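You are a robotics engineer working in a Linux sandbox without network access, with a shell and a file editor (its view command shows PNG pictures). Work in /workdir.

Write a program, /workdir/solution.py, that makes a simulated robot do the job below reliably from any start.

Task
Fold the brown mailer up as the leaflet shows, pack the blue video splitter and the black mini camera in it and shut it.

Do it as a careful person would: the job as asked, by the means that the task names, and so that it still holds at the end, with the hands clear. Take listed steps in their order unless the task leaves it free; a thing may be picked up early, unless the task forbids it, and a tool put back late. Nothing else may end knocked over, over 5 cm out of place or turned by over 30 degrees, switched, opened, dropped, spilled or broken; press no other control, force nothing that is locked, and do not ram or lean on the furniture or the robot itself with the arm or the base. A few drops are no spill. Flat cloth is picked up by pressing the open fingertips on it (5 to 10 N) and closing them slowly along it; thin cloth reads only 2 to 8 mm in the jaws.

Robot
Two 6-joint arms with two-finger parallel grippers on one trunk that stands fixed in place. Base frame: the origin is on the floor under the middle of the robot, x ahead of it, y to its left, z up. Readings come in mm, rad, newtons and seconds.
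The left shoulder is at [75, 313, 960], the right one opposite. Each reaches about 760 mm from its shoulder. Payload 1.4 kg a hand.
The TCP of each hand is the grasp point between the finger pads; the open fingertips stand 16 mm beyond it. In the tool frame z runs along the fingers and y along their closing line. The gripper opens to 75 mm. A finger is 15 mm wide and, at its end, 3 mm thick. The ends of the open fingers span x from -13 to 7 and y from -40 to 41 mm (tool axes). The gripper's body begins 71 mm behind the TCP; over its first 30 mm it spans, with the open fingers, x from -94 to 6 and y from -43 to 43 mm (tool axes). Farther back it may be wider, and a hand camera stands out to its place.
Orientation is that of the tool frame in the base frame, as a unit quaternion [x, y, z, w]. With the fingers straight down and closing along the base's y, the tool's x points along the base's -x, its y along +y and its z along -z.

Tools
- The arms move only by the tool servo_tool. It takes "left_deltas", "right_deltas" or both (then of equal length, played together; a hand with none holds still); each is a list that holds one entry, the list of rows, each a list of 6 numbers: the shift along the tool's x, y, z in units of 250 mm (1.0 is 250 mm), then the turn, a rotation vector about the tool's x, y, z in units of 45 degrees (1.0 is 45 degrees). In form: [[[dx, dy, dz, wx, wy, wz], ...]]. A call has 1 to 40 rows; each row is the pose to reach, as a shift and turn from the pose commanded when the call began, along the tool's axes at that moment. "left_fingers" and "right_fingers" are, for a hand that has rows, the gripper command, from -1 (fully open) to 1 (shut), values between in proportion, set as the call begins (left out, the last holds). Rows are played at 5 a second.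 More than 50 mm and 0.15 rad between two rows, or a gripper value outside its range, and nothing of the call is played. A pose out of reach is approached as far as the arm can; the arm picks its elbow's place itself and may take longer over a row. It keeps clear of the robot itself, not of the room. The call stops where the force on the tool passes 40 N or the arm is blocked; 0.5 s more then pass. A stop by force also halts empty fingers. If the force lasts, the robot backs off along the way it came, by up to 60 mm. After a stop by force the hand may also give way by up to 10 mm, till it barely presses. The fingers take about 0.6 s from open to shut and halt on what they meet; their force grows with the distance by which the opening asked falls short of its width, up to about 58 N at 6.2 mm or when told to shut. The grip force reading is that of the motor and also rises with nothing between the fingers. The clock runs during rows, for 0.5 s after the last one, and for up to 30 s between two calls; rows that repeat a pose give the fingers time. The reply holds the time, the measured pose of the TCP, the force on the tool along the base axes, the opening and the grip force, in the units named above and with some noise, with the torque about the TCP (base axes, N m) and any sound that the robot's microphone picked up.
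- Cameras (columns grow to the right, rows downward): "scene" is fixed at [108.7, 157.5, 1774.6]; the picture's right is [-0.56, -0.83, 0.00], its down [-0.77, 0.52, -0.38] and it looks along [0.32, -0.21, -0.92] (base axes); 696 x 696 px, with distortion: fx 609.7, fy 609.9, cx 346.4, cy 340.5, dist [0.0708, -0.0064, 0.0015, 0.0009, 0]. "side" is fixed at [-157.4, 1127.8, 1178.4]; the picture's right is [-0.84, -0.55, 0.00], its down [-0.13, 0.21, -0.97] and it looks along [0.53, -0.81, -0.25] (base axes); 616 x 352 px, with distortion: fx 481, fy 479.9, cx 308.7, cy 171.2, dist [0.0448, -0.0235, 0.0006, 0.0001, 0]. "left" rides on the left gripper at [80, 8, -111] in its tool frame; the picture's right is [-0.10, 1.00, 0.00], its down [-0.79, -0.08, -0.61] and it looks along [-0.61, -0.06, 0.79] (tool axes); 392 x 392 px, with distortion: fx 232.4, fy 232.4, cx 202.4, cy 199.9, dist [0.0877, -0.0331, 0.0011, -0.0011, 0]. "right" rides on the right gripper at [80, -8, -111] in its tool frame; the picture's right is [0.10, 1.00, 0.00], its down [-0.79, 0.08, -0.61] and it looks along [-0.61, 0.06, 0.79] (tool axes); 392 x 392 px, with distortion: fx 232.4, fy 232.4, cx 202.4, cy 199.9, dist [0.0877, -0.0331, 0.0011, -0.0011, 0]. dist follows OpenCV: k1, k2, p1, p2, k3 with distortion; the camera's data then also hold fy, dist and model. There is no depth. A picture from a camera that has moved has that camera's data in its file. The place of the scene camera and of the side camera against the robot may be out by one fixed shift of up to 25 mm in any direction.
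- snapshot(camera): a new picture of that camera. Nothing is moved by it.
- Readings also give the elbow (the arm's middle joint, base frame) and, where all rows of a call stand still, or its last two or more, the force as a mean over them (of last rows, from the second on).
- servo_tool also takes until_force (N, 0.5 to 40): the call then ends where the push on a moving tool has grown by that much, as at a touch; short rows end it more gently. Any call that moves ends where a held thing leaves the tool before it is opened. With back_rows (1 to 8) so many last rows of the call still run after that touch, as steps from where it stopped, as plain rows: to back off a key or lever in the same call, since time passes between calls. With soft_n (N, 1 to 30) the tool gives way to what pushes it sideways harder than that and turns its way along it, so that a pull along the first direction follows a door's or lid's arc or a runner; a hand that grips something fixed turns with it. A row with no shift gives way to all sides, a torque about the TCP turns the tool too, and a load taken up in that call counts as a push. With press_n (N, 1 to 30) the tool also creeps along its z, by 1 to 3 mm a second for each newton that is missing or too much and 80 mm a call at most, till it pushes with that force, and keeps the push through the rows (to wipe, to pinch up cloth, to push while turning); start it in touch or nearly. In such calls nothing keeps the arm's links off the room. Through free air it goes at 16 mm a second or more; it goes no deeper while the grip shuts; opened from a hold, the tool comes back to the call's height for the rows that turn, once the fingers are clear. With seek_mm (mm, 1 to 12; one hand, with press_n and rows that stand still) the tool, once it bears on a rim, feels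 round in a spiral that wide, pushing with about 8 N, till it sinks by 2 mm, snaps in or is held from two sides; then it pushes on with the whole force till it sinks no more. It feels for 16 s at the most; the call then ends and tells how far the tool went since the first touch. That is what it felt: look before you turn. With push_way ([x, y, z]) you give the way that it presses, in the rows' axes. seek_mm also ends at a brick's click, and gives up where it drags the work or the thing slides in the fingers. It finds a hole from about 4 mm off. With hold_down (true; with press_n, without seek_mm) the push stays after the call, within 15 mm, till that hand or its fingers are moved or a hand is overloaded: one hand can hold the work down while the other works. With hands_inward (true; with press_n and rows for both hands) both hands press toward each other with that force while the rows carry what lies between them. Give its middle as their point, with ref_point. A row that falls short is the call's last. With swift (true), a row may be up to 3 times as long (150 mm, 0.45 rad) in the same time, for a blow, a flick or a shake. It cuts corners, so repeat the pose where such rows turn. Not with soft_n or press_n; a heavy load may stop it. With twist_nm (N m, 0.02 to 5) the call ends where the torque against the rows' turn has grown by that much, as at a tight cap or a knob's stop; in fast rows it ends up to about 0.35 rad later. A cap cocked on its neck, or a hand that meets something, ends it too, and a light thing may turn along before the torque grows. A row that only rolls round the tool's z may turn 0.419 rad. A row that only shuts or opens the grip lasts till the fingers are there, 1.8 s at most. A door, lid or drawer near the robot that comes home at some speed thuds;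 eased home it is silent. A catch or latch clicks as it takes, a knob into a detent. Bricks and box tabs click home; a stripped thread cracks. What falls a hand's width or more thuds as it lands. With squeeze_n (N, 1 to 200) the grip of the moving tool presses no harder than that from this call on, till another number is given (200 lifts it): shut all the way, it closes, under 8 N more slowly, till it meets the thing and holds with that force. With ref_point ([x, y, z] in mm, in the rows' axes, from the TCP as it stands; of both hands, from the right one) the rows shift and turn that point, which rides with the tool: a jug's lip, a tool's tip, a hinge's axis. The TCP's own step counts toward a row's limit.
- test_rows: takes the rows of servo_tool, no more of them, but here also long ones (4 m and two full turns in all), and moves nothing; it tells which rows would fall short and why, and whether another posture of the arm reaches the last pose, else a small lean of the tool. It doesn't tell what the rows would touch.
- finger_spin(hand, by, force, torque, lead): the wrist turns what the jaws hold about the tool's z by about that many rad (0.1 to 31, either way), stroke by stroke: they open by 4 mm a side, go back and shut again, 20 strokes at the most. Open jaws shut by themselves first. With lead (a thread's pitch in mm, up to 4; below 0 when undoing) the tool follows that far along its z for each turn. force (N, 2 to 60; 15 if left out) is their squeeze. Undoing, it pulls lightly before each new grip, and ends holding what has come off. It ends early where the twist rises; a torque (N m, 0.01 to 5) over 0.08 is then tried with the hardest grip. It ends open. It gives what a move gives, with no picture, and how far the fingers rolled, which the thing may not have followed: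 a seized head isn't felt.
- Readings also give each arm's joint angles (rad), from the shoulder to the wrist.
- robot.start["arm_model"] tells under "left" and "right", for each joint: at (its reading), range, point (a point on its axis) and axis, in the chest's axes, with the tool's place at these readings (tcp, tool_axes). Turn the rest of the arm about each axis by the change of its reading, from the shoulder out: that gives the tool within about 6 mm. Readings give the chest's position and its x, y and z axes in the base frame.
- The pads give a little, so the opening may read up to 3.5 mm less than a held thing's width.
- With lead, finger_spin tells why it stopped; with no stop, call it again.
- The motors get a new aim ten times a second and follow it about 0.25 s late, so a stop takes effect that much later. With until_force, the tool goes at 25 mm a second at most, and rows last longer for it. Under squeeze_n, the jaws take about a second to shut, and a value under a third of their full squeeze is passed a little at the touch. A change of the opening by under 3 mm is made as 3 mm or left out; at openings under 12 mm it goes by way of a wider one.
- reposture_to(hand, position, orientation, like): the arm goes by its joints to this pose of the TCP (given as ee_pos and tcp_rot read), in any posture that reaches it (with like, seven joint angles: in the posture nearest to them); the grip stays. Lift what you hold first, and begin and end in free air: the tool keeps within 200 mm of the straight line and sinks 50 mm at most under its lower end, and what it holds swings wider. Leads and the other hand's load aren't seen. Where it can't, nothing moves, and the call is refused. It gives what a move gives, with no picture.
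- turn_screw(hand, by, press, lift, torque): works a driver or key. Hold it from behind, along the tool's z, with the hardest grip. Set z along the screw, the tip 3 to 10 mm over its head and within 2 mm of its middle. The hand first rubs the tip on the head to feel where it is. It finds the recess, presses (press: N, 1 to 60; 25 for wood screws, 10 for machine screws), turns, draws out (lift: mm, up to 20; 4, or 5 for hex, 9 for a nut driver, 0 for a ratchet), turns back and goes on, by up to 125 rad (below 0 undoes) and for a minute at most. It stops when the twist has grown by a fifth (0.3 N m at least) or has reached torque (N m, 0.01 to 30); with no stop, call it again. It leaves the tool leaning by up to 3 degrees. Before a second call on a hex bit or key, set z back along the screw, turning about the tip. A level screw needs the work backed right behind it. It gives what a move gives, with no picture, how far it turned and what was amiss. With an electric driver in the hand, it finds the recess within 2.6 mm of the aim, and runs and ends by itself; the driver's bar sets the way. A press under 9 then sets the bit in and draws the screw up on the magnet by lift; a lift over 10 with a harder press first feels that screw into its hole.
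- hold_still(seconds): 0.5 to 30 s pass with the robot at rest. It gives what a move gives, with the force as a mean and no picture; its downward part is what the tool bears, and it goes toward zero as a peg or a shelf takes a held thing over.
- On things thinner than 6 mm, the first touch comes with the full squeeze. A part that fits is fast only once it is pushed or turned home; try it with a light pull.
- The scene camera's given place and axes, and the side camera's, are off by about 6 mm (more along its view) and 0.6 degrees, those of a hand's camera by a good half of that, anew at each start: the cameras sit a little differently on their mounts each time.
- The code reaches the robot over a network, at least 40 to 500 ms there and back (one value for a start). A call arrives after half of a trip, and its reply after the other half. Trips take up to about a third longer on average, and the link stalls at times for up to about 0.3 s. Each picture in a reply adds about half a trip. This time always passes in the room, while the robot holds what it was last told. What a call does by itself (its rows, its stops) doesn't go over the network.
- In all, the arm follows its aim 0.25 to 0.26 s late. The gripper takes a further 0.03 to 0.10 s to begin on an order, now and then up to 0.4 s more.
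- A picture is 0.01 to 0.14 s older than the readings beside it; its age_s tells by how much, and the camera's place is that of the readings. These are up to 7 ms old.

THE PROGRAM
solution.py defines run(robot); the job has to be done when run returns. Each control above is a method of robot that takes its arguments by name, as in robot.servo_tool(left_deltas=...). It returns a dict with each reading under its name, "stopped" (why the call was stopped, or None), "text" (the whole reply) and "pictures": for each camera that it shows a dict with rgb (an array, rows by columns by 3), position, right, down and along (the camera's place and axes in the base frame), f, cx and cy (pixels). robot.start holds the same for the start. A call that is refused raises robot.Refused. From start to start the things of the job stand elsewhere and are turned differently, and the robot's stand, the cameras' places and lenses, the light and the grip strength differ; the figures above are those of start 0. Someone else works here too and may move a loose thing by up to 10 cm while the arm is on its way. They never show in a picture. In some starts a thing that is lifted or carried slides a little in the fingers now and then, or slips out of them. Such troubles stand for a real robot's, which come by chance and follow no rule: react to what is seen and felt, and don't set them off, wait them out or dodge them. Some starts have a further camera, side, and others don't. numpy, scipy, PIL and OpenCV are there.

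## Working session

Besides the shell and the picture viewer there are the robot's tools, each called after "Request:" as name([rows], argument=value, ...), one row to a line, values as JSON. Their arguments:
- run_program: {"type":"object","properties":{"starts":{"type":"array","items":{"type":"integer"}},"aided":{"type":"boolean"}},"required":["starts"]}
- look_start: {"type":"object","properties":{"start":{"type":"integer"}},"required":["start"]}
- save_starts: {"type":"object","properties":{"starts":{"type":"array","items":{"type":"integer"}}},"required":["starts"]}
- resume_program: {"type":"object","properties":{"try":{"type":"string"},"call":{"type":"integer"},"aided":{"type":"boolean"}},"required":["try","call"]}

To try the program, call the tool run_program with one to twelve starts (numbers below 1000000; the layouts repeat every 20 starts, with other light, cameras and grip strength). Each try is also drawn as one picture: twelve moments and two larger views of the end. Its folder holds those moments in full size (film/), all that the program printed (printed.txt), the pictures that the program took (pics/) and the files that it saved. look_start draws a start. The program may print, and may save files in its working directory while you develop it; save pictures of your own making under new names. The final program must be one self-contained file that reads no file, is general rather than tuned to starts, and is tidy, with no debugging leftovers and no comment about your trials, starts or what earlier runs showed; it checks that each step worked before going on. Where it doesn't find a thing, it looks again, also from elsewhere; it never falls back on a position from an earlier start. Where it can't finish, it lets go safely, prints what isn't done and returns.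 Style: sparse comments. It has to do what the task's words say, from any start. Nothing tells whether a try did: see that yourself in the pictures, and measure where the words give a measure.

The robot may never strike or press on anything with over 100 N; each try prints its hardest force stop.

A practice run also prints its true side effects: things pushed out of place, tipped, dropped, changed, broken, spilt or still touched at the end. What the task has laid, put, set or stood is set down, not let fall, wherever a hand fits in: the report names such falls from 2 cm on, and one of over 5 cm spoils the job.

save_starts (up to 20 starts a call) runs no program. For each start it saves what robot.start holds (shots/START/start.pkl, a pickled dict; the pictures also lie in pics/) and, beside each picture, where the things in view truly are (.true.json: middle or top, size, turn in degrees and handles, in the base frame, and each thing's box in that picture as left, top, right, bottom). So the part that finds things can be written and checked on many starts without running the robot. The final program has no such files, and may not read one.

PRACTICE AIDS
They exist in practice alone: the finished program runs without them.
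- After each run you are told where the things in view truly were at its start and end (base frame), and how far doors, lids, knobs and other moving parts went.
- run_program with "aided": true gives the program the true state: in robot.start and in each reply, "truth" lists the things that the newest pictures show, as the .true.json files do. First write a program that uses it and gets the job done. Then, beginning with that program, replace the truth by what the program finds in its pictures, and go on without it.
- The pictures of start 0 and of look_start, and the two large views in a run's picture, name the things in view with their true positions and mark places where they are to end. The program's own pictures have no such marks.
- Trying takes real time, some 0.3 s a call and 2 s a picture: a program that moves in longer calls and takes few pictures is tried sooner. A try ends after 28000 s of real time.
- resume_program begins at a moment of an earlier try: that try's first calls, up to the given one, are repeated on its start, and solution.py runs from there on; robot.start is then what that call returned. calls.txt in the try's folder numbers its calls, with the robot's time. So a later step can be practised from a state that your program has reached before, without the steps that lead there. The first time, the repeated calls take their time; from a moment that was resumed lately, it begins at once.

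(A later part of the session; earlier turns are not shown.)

```bash
cd /workdir/dev; cat p5_pack.py; cat p2_eye.py
```

```text
# ---------------------------------------------------------------- packing

Thing = namedtuple('Thing', 'name hand size berth pitch spots')
SPLITTER = Thing('the video splitter', 'right', (83, 44, 20), 26, 35, ((228, 170), (245, 180), (260, 195), (250, 220)))
CAMERA = Thing('the mini camera', 'left', (40, 40, 16), -61, 20, ((-222, 125), (-228, 150), (-245, 130), (-245, 175)))
CUBE = np.array(np.meshgrid(*[(-.5, .5)] * 3)).reshape(3, -1).T


def blobs(view, seeds):
    """Each seed grown to where its colour is halfway to that of its surroundings: hull, colour, and its contrast."""
    square = lambda n: np.ones((n, n), np.uint8)
    seeds = cv2.morphologyEx(cv2.morphologyEx(seeds.astype(np.uint8), cv2.MORPH_CLOSE, square(3)), cv2.MORPH_OPEN, square(3))
    count, label, stats, _ = cv2.connectedComponentsWithStats(seeds)
    for k in range(1, count):
        if 60 < stats[k, 4] < 20000:
            seed = (label == k).astype(np.uint8)
            near = cv2.dilate(seed, square(9))
            colour, around = np.median(view.rgb[seed > 0], 0), np.median(view.rgb[cv2.dilate(near, square(7)) > near], 0)
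            share = (view.rgb - around) @ (colour - around) / (np.sum((colour - around) ** 2) + 1)
            shadow = view.warm > np.log((np.r_[colour[0], around[0]] + 8) / (np.r_[colour[2], around[2]] + 8)).max() + .12
            grown = cv2.morphologyEx(((share > .5) & ~shadow).astype(np.uint8) * near, cv2.MORPH_OPEN, square(3)) | seed
            contour = max(cv2.findContours(grown, cv2.RETR_EXTERNAL, cv2.CHAIN_APPROX_NONE)[0], key=cv2.contourArea)
            hull = cv2.convexHull(contour).astype(np.float32)
            if cv2.contourArea(contour) > .6 * cv2.contourArea(hull):
                yield hull + .6 * np.sign(hull - hull.mean(0)), colour, around.mean() / (colour.mean() + 1)


def find(view, eye, axes, thing, floor):
    """Fit, place and turn of each blob that could be the thing."""
    size, z = np.array(thing.size), floor + thing.size[2] / 2
    top = view.rgb.max(2)
    if thing is SPLITTER:
        seeds = [view.warm < level for level in (-.55, -.3, -.05)]
    else:
        seeds = [(top < level * np.percentile(top, 85)) & (view.warm < .5) for level in (.25, .4, .56)]
    outline = lambda x: cv2.convexHull(view.project(CUBE * size @ rz(x[2]).T + (x[0], x[1], z), eye, axes).astype(np.float32))
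    for hull, colour, contrast in (blob for seed in seeds for blob in blobs(view, seed)):
        area, moments = cv2.contourArea(hull), cv2.moments(hull)
        x, y, _ = view.ground(vec(moments['m10'], moments['m01']) / moments['m00'], z, eye, axes)
        if not (265 < x < 780 and abs(y) < 520 and .45 < area / cv2.contourArea(outline((x, y, 0))) < 1.7):
            continue
        blue = colour[2] > 1.3 * colour[0] + 4
        if blue != (thing is SPLITTER) or not blue and contrast < 1.6:
            continue

        def misfit(pose):
            shape = outline(pose)
            both = min(cv2.intersectConvexConvex(shape, hull)[0], area, cv2.contourArea(shape))
            return 1 - both / (area + cv2.contourArea(shape) - both)
        guess = min((vec(x, y, a) for a in range(0, 180, 10)), key=misfit)
        fit = minimize(misfit, guess, method='Nelder-Mead',
                       options={'initial_simplex': guess + np.eye(4, 3) * 4, 'xatol': .2, 'fatol': .002})
        yield 1 - fit.fun, fit.x


def grasp(azimuth, pitch=0, roll=0):
    """Hand orientation with its camera toward this azimuth, leaning that way by pitch and sideways by roll."""
    return rz(azimuth + 180) @ rx(roll) @ ry(-pitch) @ DOWN


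HAND = vec((7, 40, -25, 3), (7, -40, -25, 3), (-42, 44, -45, 3), (-42, -44, -45, 3), (0, 44, -95, 8), (0, -44, -95, 8),
           (-88, 44, -95, 8), (-88, -44, -95, 8), (50, 0, -135, 12), (97, 0, -135, 22))
OPEN_BOX = vec(((-110, -61, 0), (110, 61, 72)), ((-158, 52, 70), (158, 68, 185)), ((-95, 52, 185), (95, 68, 247)))


def distance(points, boxes):
    return np.linalg.norm(np.maximum(0, np.maximum(boxes[:, :1] - points, points - boxes[:, 1:])), axis=2).min(0)


class Packer(Folder):
    folded = False

    def room(self, h, tip, R):
        """Least distance of the arm from the furniture and the mailer, or its shortfall in reach, in mm."""
        q, margin = ik(h, tip, R)
        (_, _, elbow, knuckle, wrist, _), axes = fk(h, q)[2:]
        points = np.r_[tip + HAND[:, :3] @ R.T, [wrist, wrist + 62 * SIGN[h] * axes[4]], np.linspace(knuckle, elbow, 6)]
        solid = vec(((-300, -900, 0), (163, 900, 855)), ((330, -2000, 0), (900, self.edge - 18, 955)), ((0, -900, 0), (900, 900, 725)))
        gap = distance(points, solid)
        if self.folded:
            gap = np.minimum(gap, distance(self.local(points), OPEN_BOX))
        q = q - self.arm[h].offset
        joints = min(200 * np.r_[q - LOW, HIGH - q].min(), 100 * (q[2] - .55) + 200 * min(margin, 0))
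        return min((gap - np.r_[HAND[:, 3], 35, 38, [42] * 6]).min(), joints)

    def route(self, h, tip, R, jaws=None):
        """Takes a hand to this pose, straight or by way of a point beside the mailer."""
        start, s = self.arm[h].aim[:2], SIDE[h]

        def least(way):
            return min(self.room(h, *between(a, b, k)) for a, b in zip([start] + way, way) for k in np.linspace(.125, 1, 8))
        ways = [[(tip, R)]] + [[self.world((u * s, v, z), stance(h, yaw, 10))[:2], (tip, R)]
                               for z in (125, 270) for u, v in ((235, -10), (245, 60), (200, -30)) for yaw in (40, 0, 80)]
        enough = min(self.room(h, tip, R) - 3, 12)
        way = next((way for way in ways if least(way) > enough), None) or max(ways, key=least)
        self.body.move({h: [(*pose, NONE) for pose in way]}, jaws and {h: jaws}, rest=1)
        self.arm[h].anchor()

    def park(self, *hands):
        for h in hands:
            if np.linalg.norm(self.arm[h].tip - PARK[h]) > 30:
                if self.aim(h)[0][2] < 95:
                    self.go({h: [(self.aim(h)[0] - 45 * self.aim(h)[1][:, 2] + 20 * Z, self.aim(h)[1])]})
                self.route(h, PARK[h], DOWN, 75)

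    def spot(self, name, thing, boxed=False):
        """Where a new picture shows the thing, on the table or in the mailer; None if it does not."""
        view = View(self.body.look(name))
        q = self.arm[name].q if name in HANDS else None
        found = find(view, *self.belief.camera(view, name, q, self.belief.x), thing, TABLE + CARD * boxed)
        inside = lambda place: (np.abs(self.local(vec(*place[:2], TABLE))[:2]) < (95, 55)).all()
        found = [(fit, place) for fit, place in found if (fit > .6 and inside(place) if boxed else fit > .78)]
        return max(found, key=lambda f: f[0])[1] if found else None

    def locate(self, thing):
        h = thing.hand
        self.park(*HANDS)
        place = self.spot('scene', thing)
        for u, v, z, front in ((220, 60, 270, 20), (215, -50, 220, 5), (230, -130, 200, 0), (120, -60, 270, 10)):
            if place is None:
                self.route(h, *self.world((u * SIDE[h], v, z), stance(h, 0, front))[:2], 75)
                place = self.spot(h, thing)
        if place is None:
            raise Failed('find ' + thing.name)
        return place

    def grip_pose(self, place, R, jaws):
        z = 1.5 + jaws / 2 * abs(R[2, 1]) + 7 * abs(R[2, 0])
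        return vec(place[0], place[1], TABLE + z) + (7 * R[:, 2] + 3 * R[:, 0]) * (1, 1, 0)

    def choose_grip(self, thing, place, least=5):
        """The squarest, most upright grasp that has room: that room, azimuth, pitch, roll and jaw width."""
        h, best = thing.hand, (np.inf,)
        for skew, pitch, roll in product((0, 14, -14, 28, -28), range(least, 46, 5), (0, 6, -6, 12, -12, 18, -18)):
            cost, jaws = pitch + 2.5 * abs(roll) + 1.5 * abs(skew), 64 if roll and abs(skew) < 20 else 75
            if cost < best[0] and (thing is SPLITTER or not roll):
                for azimuth in place[2] + skew + np.arange(0, 360, 180 if thing is SPLITTER else 90):
                    R = grasp(azimuth, pitch, roll)
                    room = min(self.room(h, self.grip_pose(place, R, jaws) - back * R[:, 2], R) for back in (0, 65))
                    best = min(best, (cost + 4 * max(16 - room, 0), room, azimuth, pitch, roll, jaws))
        return best[1:]

    def pick(self, thing, place, least=5):
        """Takes the thing from the table, and notes where it sits in the hand."""
        h, period = thing.hand, 180 if thing is SPLITTER else 90
        for _ in range(4):
            room, azimuth, pitch, roll, jaws = self.choose_grip(thing, place, least)
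            if room < -12:
                raise Failed('reach ' + thing.name)
            R = grasp(azimuth, pitch, roll)
            self.route(h, self.grip_pose(place, R, jaws) - 65 * R[:, 2], R, jaws)
            seen = self.spot(h, thing)
            if seen is None:
                return False
            turn, place, off = (seen[2] - place[2] + period / 2) % period - period / 2, seen, np.linalg.norm((seen - place)[:2])
            if off < 25 and abs(turn) < 12:
                break
        R = grasp(azimuth + turn, pitch, roll)
        tip = self.grip_pose(place, R, jaws)
        self.body.move({h: [(tip - 35 * R[:, 2], R, NONE, 15), (tip - 6 * R[:, 2], R, NONE, 10), (tip, R, -Z, 4)]}, rest=2)
        self.go({}, {h: 0}, rest=3)
        self.pitch, self.held = pitch, self.arm[h].R.T @ (vec(place[0], place[1], TABLE) - self.arm[h].tip) * (1, 0, 1)
        gripped = self.holds(h) and abs(self.arm[h].width - thing.size[1]) < 7
        if not gripped:
            self.go({}, {h: 75}, rest=2)
        self.body.move({h: [(tip + 8 * Z - 12 * R[:, 2], R, NONE, 10), (tip - 65 * R[:, 2], R, NONE)]}, step=25)
        return self.holds(h)

    def put(self, h, foot, O, clear):
        """Sets the held thing down with its foot at this place of the mailer's frame; False if it was lost on the way."""
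        tip = foot - O @ self.held + 22 * abs(O[2, 1]) * Z
        above = lambda z: (tip + z * (Z - 1.3 * abs(O[2, 1]) * V), O)
        self.route(h, *self.world(*above(clear))[:2])
        if self.holds(h) and foot[2]:
            self.check(h)
            self.go({h: [above(clear - 8)]})
        if self.holds(h):
            self.go({h: [above(16), (*above(2), NONE, 6), (tip, O, -3 * Z)]}, step=16, rest=2)
        placed = self.holds(h)
        if placed:
            self.go({h: [above(3)]}, {h: self.arm[h].width + 11}, rest=3)
        self.go({h: [(*above(max(30, self.aim(h)[0][2] - tip[2])), NONE, 12), above(clear + 11)]}, step=25, rest=1)
        return placed

    def set_aside(self, h, spot, turn):
        turn = self.belief.frame()[1].T @ rz(turn)
        return self.put(h, self.local(vec(*spot[:2], TABLE)), turn @ stance(h, 25) @ ry(-self.pitch), 45)

    def clear_way(self, thing):
        """Moves a thing to where the blank neither sweeps over it nor, once folded, hides it."""
        h, goal, long = thing.hand, self.station(), thing is SPLITTER
        low = np.abs(PLACE[:, 1]) < 128
        swept = np.concatenate([PLACE[low | (k == 0), :2] @ rz(a)[:2, :2].T + (x, y)
                                for k, (x, y, a) in enumerate(np.linspace(self.belief.x[POSE], goal + (10, 0, 0), 6))])
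        free = lambda p: min(np.linalg.norm(swept - (p + rz(p[2]) @ (d * long, 0, 0))[:2], axis=1).min() for d in (-36, 0, 36))
        spots = [vec(goal[0] + v, goal[1] - u, 25 * SIDE[h]) for u, v in thing.spots]
        spot = next((p for p in spots if free(p) > 48), max(spots, key=free))
        if not self.holds(h):
            place = self.locate(thing)
            if free(spot) < 32 or free(place) > min(36, free(spot) - 10) and (long or np.linalg.norm((place - spot)[:2]) < 70):
                return True
            if not self.pick(thing, place, self.choose_grip(thing, spot)[2]):
                return False
        self.set_aside(h, spot, goal[2])
        return False

    def pack(self, thing):
        h = thing.hand
        if not self.holds(h):
            self.park(*HANDS)
            if self.spot('scene', thing, True) is not None:
                return True
            if not self.pick(thing, self.locate(thing)):
                return False
        if self.pitch > thing.pitch:
            self.set_aside(h, self.world((215 * SIDE[h], 0, 0), DOWN)[0], self.belief.x[2])
            return False
        self.put(h, vec(thing.berth, 18, CARD), rx(22) @ stance(h, 90, 0, self.pitch), 104)
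        done = self.spot(h, thing, True) is not None
        self.park(h)
        return done


# ---------------------------------------------------------------- the mailer's shape

U, V, Z = np.eye(3)
CARD = 3.


def blank():
    """Each panel: parent, the way it lies from its crease, and its outline, which begins with that crease."""
    wall = lambda s: [(-105, 59 * s), (105, 59 * s), (105, 127 * s), (-105, 127 * s)]
    corner = [(92, 285), (89.5, 293.5), (84, 300), (75, 303)]
    panels = {'base': (None, V, [(-108.5, -59), (108.5, -59), (108.5, 59), (-108.5, 59)]),
              'front': ('base', -V, wall(-1)), 'back': ('base', V, wall(1)),
              'lid': ('back', V, [(-97, 127), (97, 127), (97, 241.3), (-97, 241.3)]),
              'flap': ('lid', V, [(-92, 241.3), (92, 241.3)] + corner + [(-u, v) for u, v in corner[::-1]])}
    for h, s in (('left', -1), ('right', 1)):
        put = lambda points, t=1: [(u * s, v * t) for u, v in points]
        ear = [(105, 125.5), (105, 62), (155, 62), (159, 66), (159, 110), (133, 124)]
        panels[h + ' front ear'] = ('front', s * U, put(ear, -1))
        panels[h + ' back ear'] = ('back', s * U, put(ear))
        panels[h + ' wing'] = ('lid', s * U, put([(97, 235), (97, 130), (112, 133), (128, 143), (143, 158.5), (156, 179), (156, 214)]))
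        panels[h + ' outer'] = ('base', s * U, put([(108.5, 59.4), (108.5, -59.4), (176.3, -59.4), (176.3, 59.4)]))
        panels[h + ' top'] = (h + ' outer', s * U, put([(176.3, 55), (176.3, -55), (183.1, -55), (183.1, 55)]))
        panels[h + ' inner'] = (h + ' top', s * U, put([(183.1, 55), (183.1, -55), (249.5, -54), (249.5, 54)]))
    return {k: (parent, way, np.array([(u, v, CARD / 2) for u, v in outline])) for k, (parent, way, outline) in panels.items()}


PANELS = blank()
NAMES = list(PANELS)
SLOTS = [np.array([(s * u, t * v, CARD / 2) for u, v in ((99.5, 20), (104, 20), (104, 43), (99.5, 43))])
         for s in (-1, 1) for t in (-1, 1)]


def hinged(folds):
    """Turn and shift of each panel from its place in the flat blank."""
    poses = {}
    for a, (name, (parent, way, outline)) in zip(folds, PANELS.items()):
        R, t = poses[parent] if parent else (np.eye(3), np.zeros(3))
        fold = rx(a * way[1]) if way[1] else ry(-a * way[0])
        poses[name] = R @ fold, t + R @ (outline[0] - fold @ outline[0])
    return np.array([p[0] for p in poses.values()]), np.array([p[1] for p in poses.values()])


def sides(outline):
    """Start, end and outward normal of each side of a convex outline."""
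    a, b = outline, np.roll(outline, -1, 0)
    n = np.cross(b - a, Z) / np.linalg.norm(b - a, axis=1)[:, None]
    return a, b, n * np.sign(((a - outline.mean(0)) * n).sum(1))[:, None]


def inside(outline, points, margin=0.):
    a, _, n = sides(outline)
    return (points @ n.T - (a * n).sum(1)).max(-1) < margin


def marks(gap=5.):
    """Points along all edges: panel, place, outward normal, and the panel that folds there (-1 on a cut edge)."""
    rows = []
    for k, (name, (parent, _, outline)) in enumerate(PANELS.items()):
        for shape, sign in [(outline, 1)] + [(slot, -1) for slot in SLOTS if not parent]:
            for a, b, n in zip(*sides(shape)):
                count = round(np.linalg.norm(b - a) / gap)
                for p in a + (b - a) * (np.arange(count)[:, None] + .5) / max(count, 1):
                    joined = [j for j, other in enumerate(PANELS.values()) if j != k and inside(other[2], p + .5 * n)]
                    if not (name == 'front' and abs(p[0]) < 12 and p[1] < -100):
                        rows.append((k, p, sign * n, max(k, joined[0]) if joined else -1))
    return [np.array(column) for column in zip(*rows)]


OWNER, PLACE, OUTWARD, CREASE = marks()


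# ---------------------------------------------------------------- seeing

class View:
    """A picture and the camera that took it."""

    def __init__(self, picture):
        self.eye = np.array(picture['position'], float)
        self.axes = Rot.from_matrix(np.array([picture[k] for k in ('right', 'down', 'along')]).T).as_matrix()
        self.focal, self.middle = vec(picture['f'], picture.get('fy', picture['f'])), vec(picture['cx'], picture['cy'])
        self.dist = np.array(picture.get('dist', [0] * 5), float)
        self.rgb = cv2.GaussianBlur(picture['rgb'].astype(np.float32), (0, 0), .7)
        self.size = vec(*self.rgb.shape[1::-1])
        self.light = np.log(self.rgb.mean(2) + 8)
        self.warm = np.log((self.rgb[..., 0] + 8) / (self.rgb[..., 2] + 8))
        top = self.rgb.max(2)
        self.dark = top < .3 * np.percentile(top, 92)
        solid = cv2.morphologyEx(self.dark.astype(np.uint8), cv2.MORPH_OPEN, np.ones((7, 7)))
        self.hidden = cv2.dilate(solid, np.ones((9, 9))).astype(np.float32)
        self.tone = np.percentile(self.warm[self.hidden == 0], 85)

    def project(self, points, eye=None, axes=None):
        d = (points - (self.eye if eye is None else eye)) @ (self.axes if axes is None else axes)
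        depth = np.maximum(d[..., 2], .3 * np.linalg.norm(d, axis=-1))
        x, y = d[..., 0] / depth, d[..., 1] / depth
        k1, k2, p1, p2 = self.dist[:4]
        r = np.minimum(x * x + y * y, 1.8)
        s = 1 + k1 * r + k2 * r * r
        return self.middle + self.focal * np.stack([x * s + 2 * p1 * x * y + p2 * (r + 2 * x * x),
                                                    y * s + p1 * (r + 2 * y * y) + 2 * p2 * x * y], -1)

    def ground(self, pixel, z, eye, axes):
        ray = axes @ np.r_[cv2.undistortPoints(((pixel - self.middle) / self.focal)[None, None], np.eye(3), self.dist).ravel(), 1]
        return eye + ray * (z - eye[2]) / min(ray[2], -.01)

    def sample(self, image, pixels, border=0):
        p = pixels.astype(np.float32)
        return cv2.remap(image, p[..., 0], p[..., 1], cv2.INTER_LINEAR, borderValue=border)

    def table_end(self, eye, axes):
        """The y at which the bright table top ends on the right, or None."""
        x, y = np.meshgrid(np.arange(300, 640, 8.), np.arange(-100, -460, -3.), indexing='ij')
        pixels = self.project(np.stack([x, y, np.full(x.shape, TABLE)], -1), eye, axes)
        bright = self.sample(self.rgb.mean(2), np.clip(pixels, 0, self.size - 1))
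        drop = np.median(bright[:, :-4] - bright[:, 4:], 0) / np.median(bright[:, :10])
        return y[0, 2 + drop.argmax()] if drop.max() > .25 else None

    def fingertip(self, guess):
        x, y = int(guess[0]) - 16, int(guess[1]) - 14
        patch = cv2.resize(self.rgb[y:y + 36, x:x + 33].max(2), None, fx=4, fy=4, interpolation=cv2.INTER_CUBIC)
        mask = (patch < np.percentile(patch, (8, 70)).mean()).astype(np.uint8)
        mask = cv2.morphologyEx(mask, cv2.MORPH_OPEN, cv2.getStructuringElement(cv2.MORPH_ELLIPSE, (13, 13)))
        count, label = cv2.connectedComponents(mask)
        rows, columns = np.nonzero(label == np.bincount(label[-1], minlength=count + 1)[1:].argmax() + 1)
        near = (rows > rows.min(initial=999) + 4) & (rows < rows.min(initial=999) + 16)
        return vec(x + (columns[near].mean() + .5) / 4 - .5, y + rows.min() / 4 - .5) if near.any() else vec(0, 0)

    def edges(self, folds, eye, axes):
        """The marks in sight from eye, in the mailer's frame, and what lies round each."""
        R, t = hinged(folds)
        face = np.sign(((eye - t) * R[:, :, 2]).sum(1) - CARD / 2)
        flat = PLACE + Z * CARD / 2 * face[OWNER, None]
        points = np.einsum('nij,nj->ni', R[OWNER], flat) + t[OWNER]
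        outward = np.einsum('nij,nj->ni', R[OWNER], OUTWARD)
        sight = points - eye
        far = np.linalg.norm(sight, axis=1)
        pixels = self.project(points, eye, axes)
        k = np.flatnonzero((np.abs(np.r_[folds, 90])[CREASE] > 35) & (np.abs((sight * R[OWNER, :, 2]).sum(1)) > .1 * far)
                           & ((pixels > 4) & (pixels < self.size - 5)).all(1))
        covered, backed = np.zeros((2, len(k)), bool)
        rays = np.array([sight[k] + 2.5 * outward[k], sight[k] - 2.5 * outward[k]])
        for j, (_, _, outline) in enumerate(PANELS.values()):
            origin, way = (eye - t[j]) @ R[j], rays @ R[j]
            s = (CARD / 2 - origin[2]) / np.where(np.abs(way[..., 2]) < 1e-6, 1e-6, way[..., 2])
            hit = inside(outline, origin + s[..., None] * way) & (OWNER[k] != j) & (s > 0)
            covered |= hit[1] & (s[1] < 1) | hit[0] & (s[0] < 1 - 8 / far[k])
            backed |= hit[0]
        k, backed = k[~covered], backed[~covered]
        along = self.project(points[k] + np.cross(R[OWNER[k], :, 2], outward[k]), eye, axes) - pixels[k]
        normal = along[:, ::-1] * (1, -1) / (np.linalg.norm(along, axis=1)[:, None] + 1e-9)
        normal *= np.sign(((self.project(points[k] + outward[k], eye, axes) - pixels[k]) * normal).sum(1))[:, None]
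        cut = (CREASE[k] < 0) & ((sight[k] * outward[k]).sum(1) < -.15 * far[k])
        return Edges(k, flat[k], points[k], pixels[k], normal, backed, cut)

    def response(self, edges, span):
        """How much each place along each mark's normal looks like the end of a card face."""
        steps = np.arange(-span - 2, span + 2.1, .5)
        line = edges.pixels[:, None] + steps[:, None] * edges.normal[:, None]
        side = edges.normal[:, None, ::-1] * (1, -1)
        light, warm = (sum(self.sample(image, line + k * side) for k in (-1.2, 0, 1.2)) / 3 for image in (self.light, self.warm))
        dim, pale = light[:, 1:-7] - light[:, 7:-1], warm[:, 1:-7] - warm[:, 7:-1]
        brown = np.clip((np.maximum(warm[:, :-8], warm[:, 1:-7]) - self.tone + .42) / .2, 0, 1)
        value = np.where(edges.cut[:, None], np.maximum(dim, 0) / .5 + pale / .6, np.where(edges.backed[:, None], dim / .25, pale / .3))
        value = np.maximum(value, -dim / .25 * edges.backed[:, None])
        clear = self.sample(self.hidden, line, 1) < .1
        clear = clear[:, :-8] & clear[:, 8:]
        return steps[4:-4], np.tanh(np.maximum(value, 0)) * brown * clear, clear, brown


Edges = namedtuple('Edges', 'number flat points pixels normal backed cut')
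POSE, FOLDS = slice(0, 3), slice(33, 33 + len(NAMES))
ERRORS = {'scene': slice(3, 9), 'left': slice(9, 21), 'right': slice(21, 33)}
SLACK = vec(1.5, 1.5, 1.5, .4, .4, .4)


class Belief:
    """The mailer's place and folds, and the errors of the scene camera and the arms, with their covariance."""

    def __init__(self):
        arm = np.r_[.8, 1.2, 1.5, 2.2, 1.8, 2.5, SLACK]
        self.P = np.diag(np.r_[9, 9, 3, 14, 14, 16, .8, .8, .8, arm, arm, np.full(len(NAMES), .1)] ** 2)
        self.x = np.zeros(len(self.P))
        self.mount = {h: vec(80, 8 * SIGN[h], -111) for h in HANDS}

    def frame(self, x=None):
        x = self.x if x is None else x
        return vec(x[0], x[1], TABLE), rz(x[2])

    def fold(self, name):
        return self.x[FOLDS][NAMES.index(name)]

    def expect(self, folds, doubt=6):
        for name, angle in folds.items():
            self.reset(FOLDS.start + NAMES.index(name), angle, doubt)

    def reset(self, k, value, doubt):
        self.x[k], self.P[k], self.P[:, k] = value, 0, 0
        self.P[k, k] = np.diag(doubt ** 2) if isinstance(k, slice) else doubt ** 2

    def stir(self, shift, turn):
        self.P[POSE, POSE] += np.diag(vec(shift, shift, turn) ** 2)
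        self.P[FOLDS, FOLDS] += np.diag(np.where(np.abs(self.x[FOLDS]) > 5, 1.5, .1))

    def camera(self, view, name, q, x):
        """The camera's place and axes in the base frame."""
        error = x[ERRORS[name]]
        tilt = ex(np.radians(error[-3:]))
        if name == 'scene':
            return view.eye + error[:3], tilt @ view.axes
        tip, R = fk(name, q + np.radians(error[:6]))[:2]
        return tip + error[6:9] + tilt @ R @ (self.mount[name] - TIP), tilt @ R @ fk(name, q)[1].T @ view.axes

    def relative(self, view, name, q, x):
        (origin, turn), (eye, axes) = self.frame(x), self.camera(view, name, q, x)
        return turn.T @ (eye - origin), turn.T @ axes

    def gauge(self, view, h, q, width):
        """Finds where a hand's camera sits from its open fingertips."""
        axes = fk(h, q)[1].T @ view.axes
        tips = np.array([(6.6, s * (width / 2 + 1.9), 16) for s in (-1, 1)])
        seen = np.array([view.fingertip(p) for p in view.project(tips, self.mount[h], axes)])
        found = least_squares(lambda eye: (view.project(tips, eye, axes) - seen).ravel(), self.mount[h])
        good = np.abs(found.fun).max() < 1 and np.linalg.norm(found.x - self.mount[h]) < 14
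        if good:
            self.mount[h] = found.x
        return good

    def match(self, view, name, q, x):
        """Fits the edges from the guess x: the state, its covariance, and which marks were found and which in the open."""
        used = np.r_[POSE, ERRORS[name], FOLDS]
        prior, P = np.linalg.inv(self.P), self.P

        def image(x, edges):
            R, t = hinged(x[FOLDS])
            k = OWNER[edges.number]
            return view.project(np.einsum('nij,nj->ni', R[k], edges.flat) + t[k], *self.relative(view, name, q, x))

        for share in (1, .55, .3, .15, .08):
            edges = view.edges(x[FOLDS], *self.relative(view, name, q, x))
            if len(edges.number) < 12:
                return self.x, self.P, edges.number[:0], edges.number
            J = np.zeros((len(edges.number), len(x)))
            for k in used:
                J[:, k] = ((image(x + np.eye(len(x))[k] * .01, edges) - edges.pixels) * edges.normal).sum(1) * 100
            doubt = np.clip(np.sqrt(((J @ self.P) * J).sum(1)), 0, 14) * share
            steps, value, clear, _ = view.response(edges, int(2 * doubt.max()) + 3)
            move = np.zeros(len(x))
            for narrow in (1.2, .9, .7, .55, .45):
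                width = np.hypot(doubt * narrow, 1.1)
                like = value ** 3 * np.exp(-.5 * ((steps - (J @ move)[:, None]) / width[:, None]) ** 2)
                total = like.sum(1)
                weight = .3 * total / (total + .25) / (1.8 + .15 * width ** 2)
                P = np.linalg.inv(prior + J.T @ (J * weight[:, None]))
                move = P @ (J.T @ (weight * (like * steps).sum(1) / (total + 1e-9)) + prior @ (self.x - x))
            x = x + move
        near = np.abs(steps - (J @ move)[:, None]) <= 1.5
        return x, P, edges.number[(value * near).max(1) > .35], edges.number[(clear & near).any(1)]

    def sweep(self, view, name, q, shift, turn, best=3):
        """The likeliest places of the mailer within this shift and turn of the believed one."""
        edges = view.edges(self.x[FOLDS], *self.relative(view, name, q, self.x))
        keep = np.flatnonzero(~edges.backed)
        keep = keep[::len(keep) // 130 + 1]
        if len(keep) < 10:
            return []
        eye, axes = self.camera(view, name, q, self.x)
        step = max(shift / 22, 3)
        scale = view.focal[0] / np.linalg.norm(eye - self.frame()[0]) * step
        warm = cv2.GaussianBlur(np.clip(view.warm, view.tone - .4, view.tone), (0, 0), max(scale * .5, 1))
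        grid = np.arange(-shift, shift + 1, step)
        shifts = np.stack(np.meshgrid(grid, grid, [0]), -1).reshape(-1, 3)
        guesses = []
        for a in np.arange(-turn, turn + .1, step / 2.5):
            points = edges.points[keep] @ rz(self.x[2] + a).T + self.frame()[0]
            pixels = view.project(points + shifts[:, None], eye, axes)
            c, s = np.cos(np.radians(a)), np.sin(np.radians(a))
            across = edges.normal[keep] @ vec((c, -s), (s, c)) * (scale * .8 + 1)
            step_down = view.sample(warm, pixels - across) - view.sample(warm, pixels + across)
            score = (np.clip(step_down, -.1, .3) * (view.sample(view.hidden, pixels, 1) < .5)).sum(1)
            guesses.append((score.max(), *shifts[score.argmax(), :2], a))
        chosen = []
        for _, *move in sorted(guesses, reverse=True):
            if all(np.abs((np.array(move) - other) * (1, 1, 2.5)).max() > 2.5 * step for other in chosen):
                chosen.append(np.array(move))
        return [self.x + np.r_[move, np.zeros(len(self.x) - 3)] for move in chosen[:best]]

    def scan(self, view, name, q, x, panel, angles):
        """The angle of this panel's fold that explains the picture best, and by what lead over distant ones."""
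        x, seat, k, scores = x.copy(), self.relative(view, name, q, x), NAMES.index(panel), []
        for x[FOLDS.start + k] in angles:
            edges = view.edges(x[FOLDS], *seat)
            _, value, clear, brown = view.response(edges, 2) if len(edges.number) else np.zeros((4, 0, 1))
            score = value.max(1) - (1.35 - brown.max(1) - .15 * edges.backed) * clear.any(1)
            scores.append(score[CREASE[edges.number] != k].sum())
        best = np.argmax(scores + 4 * np.exp(-.5 * ((angles - self.fold(panel)) / 12) ** 2))
        return angles[best], scores[best] - max(np.array(scores)[np.abs(angles - angles[best]) > 14], default=0)
```

```bash
cd /workdir/dev; cat sm.sh lg.sh mk.sh; for s in 201 211 213 209; do echo "=== $s"; sh lg.sh 032_start$s "== sides" | grep -v "^  see" | cut -c1-200 | head -44 | tail -36; done
```

```text
#!/bin/sh
# sm.sh run : short summary of each start
for d in /workdir/runs/$1*; do echo "--- $(basename $d)"; grep -E "^==|FAILED|UPSET|AGAIN|MEASURE|TEXT|BAD|SPOT" $d/log.txt | awk '
/^==/{printf "[%s %s] ",$2,$4; next}
/MEASURE/{n=NF; if (($(n-4)-$(n-2))^2>49) printf "M(%s %s %s %s/%s) ",$2,$3,$4,$(n-4),$(n-2); next}
/TEXT/{ if ($0~/limit/) printf "FORCE "; else if ($0~/blocked/) printf "BLOCK "; else if ($0~/left the tool/) printf "left "; else if ($0~/reach/) printf "reach "; else if ($0~/click/) printf "click "; else if ($0~/thud/) printf "THUD "; else printf "text "; next}
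/BAD/{printf "BAD(%s) ",$2; next}
/SPOT/{ if ($0~/ None [0t ]/) printf "none(%s) ",$2; next}
{printf "%s ",$1}'; echo; done
#!/bin/sh
# lg.sh run [from-regex]
cd /workdir/runs/$1*; sed -n "/${2:-.}/,\$p" log.txt | sed -E 's/ (lbe|lfe|liw|low|lwt|rbe|rfe|riw|row|rwt|bw|fw|lo|lt|li|ro|rt|ri|b)=(8[789]|9[0123])//g; s/; the commanded pose is now the measured one//' | cut -c1-190
#!/bin/sh
# mk.sh [run stage]
cd /workdir/dev; sh build.sh p4_fold.py p5_pack.py p6_lid.py p7_job.py dbg.py m8.py
if [ -n "$1" ]; then d=$(basename $(ls -d ../runs/$1*)); sed -i "s/^RESUME=None/RESUME=('$d','$2')/" ../solution.py; grep "^== $2 " ../runs/$d/log.txt; echo $d; fi
=== 201
lift:7 #144 242s L -228,-13,28 e-2,-1,-1 F1,-0,2 w60/0 fw=81 low=15 row=15 @417,32,-88
lift:8 #145 247s L -124,-14,121 e3,-2,-2 F-3,-2,-0 w60/0 liw=7 low=61 lwt=8 row=15 @417,32,-88
lift:10 #146 248s L -162,-13,141 e-2,1,1 F1,0,-2 w60/0 fw=81 row=15 @417,32,-88
  MEASURE left left outer 25 true nan lead 39.3
side_wall:16 #148 254s L -104,34,127 e4,2,1 F-2,-2,0 w0/38 l=-1 liw=6 lwt=7 row=15 @417,31,-88
side_wall:18 #149 256s L -76,39,105 e6,5,7 F-3,-2,3 w0/38 l=-1 liw=14 lwt=35 row=15 @417,31,-88
side_wall:19 #150 257s L -105,38,99 e3,4,4 F-1,3,0 w60/0 liw=12 lwt=43 row=15 @417,31,-88
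side_wall:20 #151 259s L -99,28,32 e1,-6,-6 F-0,1,3 w60/1 lwt=57 row=15 @417,31,-88
side_wall:21 #152 260s L -97,29,30 e4,-5,-3 F0,-0,3 w42/0 liw=95 lwt=55 row=15 @417,31,-88
side_wall:24 #153 261s L -106,30,29 e-1,-4,-2 F1,-1,4 w8/52 liw=122 lwt=57 row=15 @417,31,-88
side_wall:25 #154 262s L -105,31,29 e-0,-3,-2 F-0,-1,2 w9/9 liw=121 lwt=59 row=15 @417,31,-88
side_wall:28 #155 264s L -107,25,17 e-2,-9,-1 F-0,-2,24 w9/4 liw=118 lwt=62 row=15 @417,31,-88
side_wall:28 #156 266s L -109,22,12 e-4,-12,-4 F-0,-4,31 w9/4 liw=115 lwt=65 row=15 @417,31,-88
side_wall:29 #157 268s L -104,30,25 e6,9,9 F2,4,2 w10/7 liw=114 lwt=66 row=15 @417,31,-88
side_wall:30 #158 269s L -101,34,33 e4,-0,1 F1,-1,-1 w30/1 liw=106 lwt=54 row=15 @417,31,-88
side_wall:24 #159 270s L -106,34,32 e-1,0,1 F2,-0,2 w8/51 liw=121 lwt=58 row=15 @418,31,-88
side_wall:25 #160 271s L -106,34,32 e-1,0,1 F-0,-1,1 w9/9 liw=120 lwt=60 row=15 @418,31,-88
side_wall:28 #161 273s L -106,27,16 e-1,-7,-2 F-1,-1,25 w9/4 liw=111 lwt=69 row=15 @418,31,-88
side_wall:28 #162 275s L -109,24,11 e-4,-10,-5 F-2,-3,32 w9/5 liw=107 lwt=73 row=15 @418,31,-88
side_wall:29 #163 276s L -103,33,24 e5,9,9 F1,4,2 w10/7 liw=105 lwt=76 row=15 @418,31,-88
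side_wall:30 #164 278s L -105,36,31 e-0,2,-1 F-0,-0,-2 w30/0 liw=107 lwt=72 row=15 @418,31,-88
side_wall:24 #165 279s L -105,36,31 e-0,2,-0 F0,0,1 w8/51 liw=108 lwt=72 row=15 @418,31,-88
side_wall:25 #166 280s L -105,36,31 e-0,2,-0 F0,0,1 w9/9 liw=108 lwt=72 row=15 @418,31,-88
side_wall:28 #167 282s L -106,31,18 e-1,-3,-0 F-0,-1,22 w9/8 liw=106 lwt=74 row=15 @418,31,-89
side_wall:28 #168 284s L -109,27,11 e-4,-7,-5 F0,-1,29 w9/9 liw=103 lwt=78 row=15 @418,31,-89
side_wall:29 #169 286s L -104,35,23 e5,8,8 F3,5,-0 w10/5 liw=101 lwt=79 row=15 @418,31,-88
side_wall:30 #170 287s L -105,36,32 e-0,2,0 F0,-0,-2 w30/0 liw=104 lwt=76 row=15 @418,31,-88
FAILED
== fail call 170 wall 716
  UPSET ('left', 'right')
back_off:5 #171 289s L -105,35,32 e-0,-1,-1 F0,1,-0 w38/0 | R 112,14,18 e6,-6,-8 F0,-0,-2 w30/0 liw=106 lwt=74 rfe=83 row=11 @405,26,-92
back_off:6 #172 290s L -105,13,52 e0,-1,-1 F-0,2,-2 w38/0 | R 108,-2,48 e1,-2,0 F-2,2,-1 w30/0 liw=106 lwt=74 rfe=83 row=11 @405,26,-92
back_off:7 #173 291s L -103,13,140 e2,-1,0 F-0,-0,-1 w38/0 | R 107,-1,140 e0,-0,-0 F2,-1,-2 w30/0 l=-0 liw=106 lwt=74 rfe=83 row=11 @405,26,-92
route:10 #174 294s L -446,-214,243 e0,-1,-2 F0,-0,-1 w75/0 bw=83 fw=83 l=-0 liw=106 lwt=74 rfe=83 row=11 @405,26,-92
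route:10 #175 297s R 495,-212,243 e2,-0,-2 F-2,-2,-2 w75/0 lwt=74 @405,26,-92
== end call 175 wall 730
=== 211
lift:7 #158 324s L -227,-14,28 e-1,-2,-2 F1,-0,2 w60/0 fw=82 lfe=94 low=15 rbe=86 row=16 @415,-13,-95
lift:8 #159 329s L -123,-13,120 e4,-1,-3 F-3,-3,0 w60/0 lfe=94 liw=7 low=62 lwt=8 rbe=86 row=16 @415,-13,-95
lift:10 #160 331s L -161,-12,139 e-1,0,-0 F0,0,-2 w60/0 fw=82 lfe=94 rbe=86 row=16 @415,-13,-95
  MEASURE left left outer 26 true nan lead 27.6
side_wall:16 #162 337s L -103,34,127 e5,2,2 F-3,-3,1 w0/42 l=-1 liw=6 lwt=6 rbe=86 row=16 @415,-13,-95
side_wall:18 #163 339s L -75,38,104 e7,4,6 F-3,-2,2 w0/42 l=-1 lfe=94 liw=13 lwt=36 rbe=86 row=16 @415,-13,-95
side_wall:19 #164 341s L -98,35,99 e10,1,4 F-1,1,0 w60/0 lfe=94 liw=10 lwt=51 rbe=86 row=16 @415,-13,-95
side_wall:20 #165 343s L -98,29,32 e2,-5,-6 F2,1,4 w60/0 liw=72 lwt=73 rbe=86 row=16 @415,-13,-95
side_wall:21 #166 344s L -97,30,29 e4,-4,-4 F0,-0,3 w42/0 liw=80 lwt=72 rbe=86 row=16 @415,-13,-95
side_wall:24 #167 346s L -105,32,28 e-0,-2,-3 F0,-2,4 w8/56 liw=111 lwt=69 rbe=86 row=16 @415,-14,-95
side_wall:25 #168 347s L -105,32,28 e-0,-2,-3 F-0,-2,4 w9/9 liw=111 lwt=69 rbe=86 row=16 @415,-14,-95
side_wall:28 #169 350s L -105,25,14 e0,-9,-4 F0,-1,23 w9/4 liw=113 lwt=67 rbe=86 row=16 @415,-14,-95
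side_wall:28 #170 352s L -106,21,7 e-1,-13,-9 F1,0,26 w9/4 liw=111 lwt=69 rbe=86 row=16 @415,-14,-95
side_wall:29 #171 353s L -102,33,26 e3,12,15 F0,3,4 w9/6 liw=110 lwt=70 rbe=86 row=16 @415,-14,-95
side_wall:30 #172 355s L -100,34,33 e5,0,1 F2,-1,-2 w30/0 liw=100 lwt=60 rbe=86 row=16 @415,-14,-95
side_wall:24 #173 356s L -105,35,32 e0,1,1 F0,-1,1 w8/55 liw=115 lwt=65 rbe=86 row=16 @416,-14,-95
side_wall:25 #174 358s L -105,34,32 e0,0,1 F-1,-2,-0 w9/10 liw=115 lwt=65 rbe=86 row=16 @416,-14,-95
side_wall:28 #175 360s L -105,24,13 e-0,-10,-5 F2,1,21 w9/5 liw=110 lwt=70 rbe=86 row=16 @416,-13,-95
side_wall:28 #176 362s L -106,21,6 e-1,-13,-10 F3,1,25 w9/5 liw=108 lwt=72 rbe=86 row=16 @416,-13,-95
side_wall:29 #177 364s L -103,33,25 e3,12,15 F-0,2,6 w10/7 liw=108 lwt=72 rbe=86 row=16 @416,-13,-95
side_wall:30 #178 365s L -100,34,31 e5,0,-1 F2,-1,-3 w30/0 liw=101 lwt=60 rbe=86 row=16 @416,-13,-95
side_wall:24 #179 367s L -105,34,30 e0,0,-1 F0,0,1 w8/55 liw=115 lwt=65 rbe=86 row=16 @416,-13,-95
side_wall:25 #180 368s L -105,34,30 e-0,0,-1 F-0,0,-0 w9/10 liw=115 lwt=65 rbe=86 row=16 @416,-13,-95
side_wall:28 #181 371s L -105,25,13 e0,-9,-5 F0,-0,21 w9/6 liw=108 lwt=72 rbe=86 row=16 @416,-13,-95
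side_wall:28 #182 373s L -106,22,6 e-1,-12,-10 F2,2,26 w9/6 liw=104 lwt=76 rbe=86 row=16 @416,-13,-95
side_wall:29 #183 375s L -102,33,24 e4,12,14 F-2,2,6 w10/8 liw=102 lwt=78 rbe=86 row=16 @416,-13,-95
side_wall:30 #184 376s L -107,29,25 e-2,-5,-7 F-0,-0,-3 w30/0 liw=103 lwt=76 rbe=86 row=16 @416,-13,-95
FAILED
== fail call 184 wall 848
  UPSET ('left', 'right')
back_off:5 #185 378s L -107,30,24 e1,0,-1 F0,0,0 w38/0 | R 115,19,17 e4,-6,-7 F0,-1,-1 w30/0 liw=105 lwt=74 rbe=86 rfe=94 row=12 @401,-13,-102
back_off:6 #186 379s L -107,6,44 e0,-1,-1 F1,3,-2 w38/0 | R 111,4,46 e-1,-1,0 F-0,2,-3 w30/0 liw=105 lwt=74 rbe=86 rfe=94 row=12 @401,-13,-102
back_off:7 #187 381s L -106,8,141 e1,0,1 F-0,0,-1 w38/0 | R 109,5,141 e-2,0,1 F0,-0,-2 w30/0 l=-1 liw=105 lwt=74 rbe=86 rfe=94 row=12 @401,-13,-102
route:10 #188 385s L -466,-234,245 e1,-1,0 F2,-1,-2 w74/0 bw=83 fw=83 l=-1 lwt=74 rbe=86 rfe=94 row=12 @401,-13,-102
route:10 #189 388s R 473,-188,243 e1,-1,-2 F-1,-3,-2 w75/0 row=12 @401,-13,-102
== end call 189 wall 859
=== 213
lift:7 #141 259s L -226,-12,31 e-1,-0,-0 F1,1,1 w60/0 fw=80 low=15 row=16 @422,-5,-91
lift:8 #142 264s L -124,-13,120 e4,-1,-3 F-3,-2,-0 w60/0 liw=8 low=61 lwt=8 row=16 @422,-5,-91
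lift:10 #143 265s L -160,-12,140 e-1,1,1 F2,2,-1 w60/0 fw=80 row=16 @422,-5,-91
  MEASURE left left outer 25 true nan lead 37.1
side_wall:16 #145 271s L -103,35,128 e5,3,2 F-3,-2,0 w0/44 liw=6 lwt=7 row=16 @423,-5,-91
side_wall:18 #146 273s L -73,39,104 e9,5,6 F-3,-2,3 w0/45 l=-1 liw=14 lwt=36 row=16 @423,-5,-91
side_wall:19 #147 274s L -95,37,102 e13,3,7 F1,2,1 w60/0 l=-1 liw=10 lwt=49 row=16 @423,-5,-91
side_wall:20 #148 276s L -99,29,31 e1,-5,-7 F-0,-0,4 w61/0 liw=78 lwt=67 row=16 @423,-5,-91
side_wall:21 #149 277s L -97,32,31 e4,-2,-2 F2,1,2 w42/1 liw=85 lwt=66 row=16 @423,-5,-91
side_wall:24 #150 279s L -105,33,29 e0,-1,-2 F1,-2,2 w8/59 liw=114 lwt=66 row=16 @423,-5,-92
side_wall:25 #151 280s L -104,33,29 e1,-1,-2 F1,-1,3 w10/9 liw=113 lwt=65 row=16 @423,-5,-92
side_wall:28 #152 282s L -104,25,15 e1,-9,-3 F0,-1,22 w9/4 liw=118 lwt=62 row=16 @423,-5,-92
side_wall:28 #153 284s L -105,20,8 e-0,-14,-8 F-0,-1,28 w9/4 liw=116 lwt=64 row=16 @423,-5,-92
side_wall:29 #154 286s L -102,31,25 e4,11,13 F-1,3,4 w10/7 liw=115 lwt=65 row=16 @423,-5,-92
side_wall:30 #155 287s L -99,33,31 e6,-1,-1 F1,-1,-2 w31/0 liw=104 lwt=55 row=16 @423,-5,-92
side_wall:24 #156 288s L -105,35,29 e0,1,-2 F1,-1,0 w8/59 liw=120 lwt=60 row=16 @423,-5,-92
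side_wall:25 #157 290s L -104,34,29 e1,0,-2 F-1,-2,0 w9/10 liw=120 lwt=60 row=16 @423,-5,-92
side_wall:28 #158 292s L -104,26,14 e1,-8,-4 F0,-1,22 w9/6 liw=115 lwt=65 row=16 @423,-5,-92
side_wall:28 #159 294s L -105,23,8 e-0,-11,-8 F1,1,26 w9/6 liw=113 lwt=66 row=16 @423,-5,-92
side_wall:29 #160 295s L -102,33,25 e4,11,12 F-0,5,1 w10/7 liw=113 lwt=67 row=16 @423,-5,-92
side_wall:30 #161 296s L -99,35,31 e6,1,-1 F2,-1,-3 w30/0 liw=103 lwt=56 row=16 @423,-5,-92
side_wall:24 #162 298s L -104,35,30 e1,1,-1 F1,-0,1 w8/59 liw=120 lwt=60 row=16 @423,-5,-92
side_wall:25 #163 299s L -104,35,29 e1,1,-2 F1,-0,1 w9/10 liw=120 lwt=60 row=16 @423,-5,-92
side_wall:28 #164 302s L -104,27,15 e1,-7,-3 F0,-2,19 w9/7 liw=114 lwt=66 row=16 @423,-5,-92
side_wall:28 #165 303s L -106,24,8 e-1,-10,-8 F3,1,26 w9/7 liw=113 lwt=67 row=16 @423,-5,-92
side_wall:29 #166 305s L -101,33,24 e4,10,11 F-2,4,5 w9/8 liw=112 lwt=68 row=16 @423,-5,-92
side_wall:30 #167 306s L -100,35,31 e5,1,-1 F1,0,-2 w30/0 liw=104 lwt=55 row=16 @423,-5,-92
FAILED
== fail call 167 wall 749
  UPSET ('left', 'right')
back_off:5 #168 308s L -97,36,32 e2,1,1 F0,0,1 w38/1 | R 113,15,15 e5,-7,-8 F1,0,-2 w30/0 bw=79 liw=100 lwt=51 rbe=81 rfe=84 row=11 @411,3,-101
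back_off:6 #169 309s L -100,11,52 e0,-2,0 F1,2,-3 w38/1 | R 108,0,44 e-1,-1,-1 F-2,2,-1 w30/0 liw=94 lwt=47 rbe=81 rfe=84 row=12 @399,9,-94 tilt 3
back_off:7 #170 311s L -99,13,141 e1,1,1 F-1,1,-2 w38/0 | R 110,1,140 e0,-1,-0 F-0,-1,-2 w30/0 bw=46 fw=81 lbe=84 liw=68 low=51 lwt=33 rbe=81 rfe=84 row=15 @406,-11,-95 tilt 23
route:10 #171 314s L -472,-220,242 e-0,-3,-3 F2,-1,-2 w75/0 bw=47 fw=81 l=1 liw=68 low=51 rbe=81 rfe=84 row=15 @408,-17,-89 tilt 46
route:10 #172 317s R 468,-203,244 e1,-2,-1 F-2,-2,-2 w75/0 lwt=33 rfe=84 row=15 @408,-17,-89 tilt 46
== end call 172 wall 772
=== 209
side_wall:18 #146 280s L -74,38,105 e8,4,7 F-4,-1,1 w0/40 l=-1 liw=14 lwt=36 row=16 @400,-10,-90
side_wall:19 #147 282s L -95,37,100 e13,3,5 F2,2,1 w60/0 l=-1 liw=10 lwt=50 row=16 @400,-10,-90
side_wall:20 #148 284s L -98,30,33 e2,-4,-5 F1,-0,4 w60/0 liw=58 lwt=84 row=16 @400,-10,-90
side_wall:21 #149 285s L -95,32,31 e6,-2,-2 F0,1,2 w42/1 liw=64 lwt=84 row=16 @400,-10,-90
side_wall:24 #150 287s L -104,36,32 e1,2,1 F-0,-2,2 w9/58 liw=109 lwt=71 row=15 @401,-11,-91
side_wall:25 #151 288s L -104,36,32 e1,2,1 F-0,-1,3 w9/10 liw=109 lwt=71 row=15 @401,-11,-91
   TEXT ['heard: click, click']
side_wall:28 #152 290s L -106,28,16 e-1,-6,-2 F-0,-0,19 w9/4 liw=98 lwt=82 row=15 @401,-11,-91
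side_wall:29 #153 292s L -103,31,21 e4,3,2 F1,3,-1 w9/6 liw=98 lwt=83 row=15 @401,-11,-90
side_wall:30 #154 293s L -104,33,32 e1,-1,-0 F0,-0,-2 w30/0 liw=97 lwt=82 row=15 @401,-11,-90
side_wall:35 #155 294s L -104,-10,50 e1,-2,-0 F1,2,-3 w30/0 liw=97 lwt=82 row=15 @401,-11,-90
side_walls:2 #156 296s L -103,-11,49 e2,-3,-1 F2,1,-1 w9/59 liw=98 lwt=82 row=15 @401,-10,-90
side_walls:3 #157 298s L -104,-13,47 e1,-5,-3 F-0,3,3 w9/58 liw=98 lwt=82 row=15 @400,-11,-90
leave_ear:3 #158 299s R 107,29,30 e-2,0,1 F1,-4,0 w2/58 liw=98 lwt=82 row=15 @401,-11,-90
leave_ear:4 #159 300s R 107,29,30 e-2,0,0 F-0,0,1 w35/0 liw=98 lwt=82 row=15 @401,-11,-90
leave_ear:5 #160 302s R 109,-8,101 e1,-0,2 F-2,3,-0 w35/0 liw=98 lwt=82 row=15 @401,-11,-90
side_wall:4 #161 305s R 216,-25,100 e1,-3,-0 F-1,-3,0 w60/0 liw=98 lwt=82 row=15 @401,-11,-90
  MEASURE right right outer 15 true 15 lead 13.3
lift:7 #163 307s R 228,-13,28 e2,-1,-1 F-0,-1,2 w60/0 liw=98 lwt=82 row=15 @401,-11,-90
lift:8 #164 312s R 124,-13,122 e-4,-1,-1 F3,-3,0 w60/0 liw=98 lwt=82 riw=7 row=62 rwt=8 @401,-11,-90
lift:10 #165 314s R 162,-13,142 e2,-0,0 F0,-2,-1 w60/0 liw=98 lwt=82 @401,-11,-90
  MEASURE right right outer 24 true nan lead 34.8
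side_wall:16 #167 320s R 104,33,127 e-4,1,1 F2,-2,0 w0/42 liw=98 lwt=82 riw=6 rwt=7 @401,-10,-90
side_wall:18 #168 322s R 75,38,104 e-7,4,6 F5,-4,2 w0/43 l=0 liw=98 lwt=82 riw=13 rwt=37 @401,-10,-90
side_wall:19 #169 323s R 98,36,100 e-10,2,5 F-1,1,1 w60/0 l=0 liw=98 lwt=82 riw=10 rwt=49 @401,-10,-90
side_wall:20 #170 325s R 97,30,34 e-3,-4,-4 F0,2,4 w60/0 liw=98 lwt=82 riw=40 rwt=98 @401,-10,-90
side_wall:21 #171 326s R 95,32,32 e-6,-2,-1 F-2,0,2 w42/1 liw=98 lwt=82 riw=46 rwt=98 @401,-10,-90
side_wall:24 #172 328s R 104,36,34 e-1,2,3 F-0,-1,3 w9/59 liw=99 lwt=81 riw=111 rwt=69 @403,-8,-89
side_wall:25 #173 329s R 104,36,34 e-1,2,3 F-1,-1,3 w9/9 liw=99 lwt=81 riw=110 rwt=70 @403,-8,-89
   TEXT ['heard: click, click', 'stopped in row 5 (right hand): the force on the tool passed its limit at 40 N (the readings are from after the stop); the commanded pose is now the me']
side_wall:28 #174 331s R 104,33,21 e0,0,0 F-1,-0,-0 w9/5 liw=99 lwt=81 riw=95 rwt=85 @405,-9,-89 tilt 1
  UPSET ('right',)
back_off:5 #175 332s L -105,-14,46 e-1,-6,-4 F1,-0,7 w9/58 liw=99 lwt=81 riw=95 rwt=85 @403,-9,-89
back_off:5 #176 334s R 103,32,20 e-1,-2,-1 F1,-1,0 w30/0 liw=99 lwt=81 riw=94 rwt=85 @403,-9,-89
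back_off:6 #177 335s R 105,7,40 e0,-5,-2 F-2,3,-2 w30/0 liw=99 lwt=81 riw=94 rwt=85 @403,-9,-89
back_off:7 #178 337s R 105,8,137 e0,-4,-3 F1,0,-2 w30/0 liw=99 lwt=81 riw=94 rwt=85 @403,-9,-89
```

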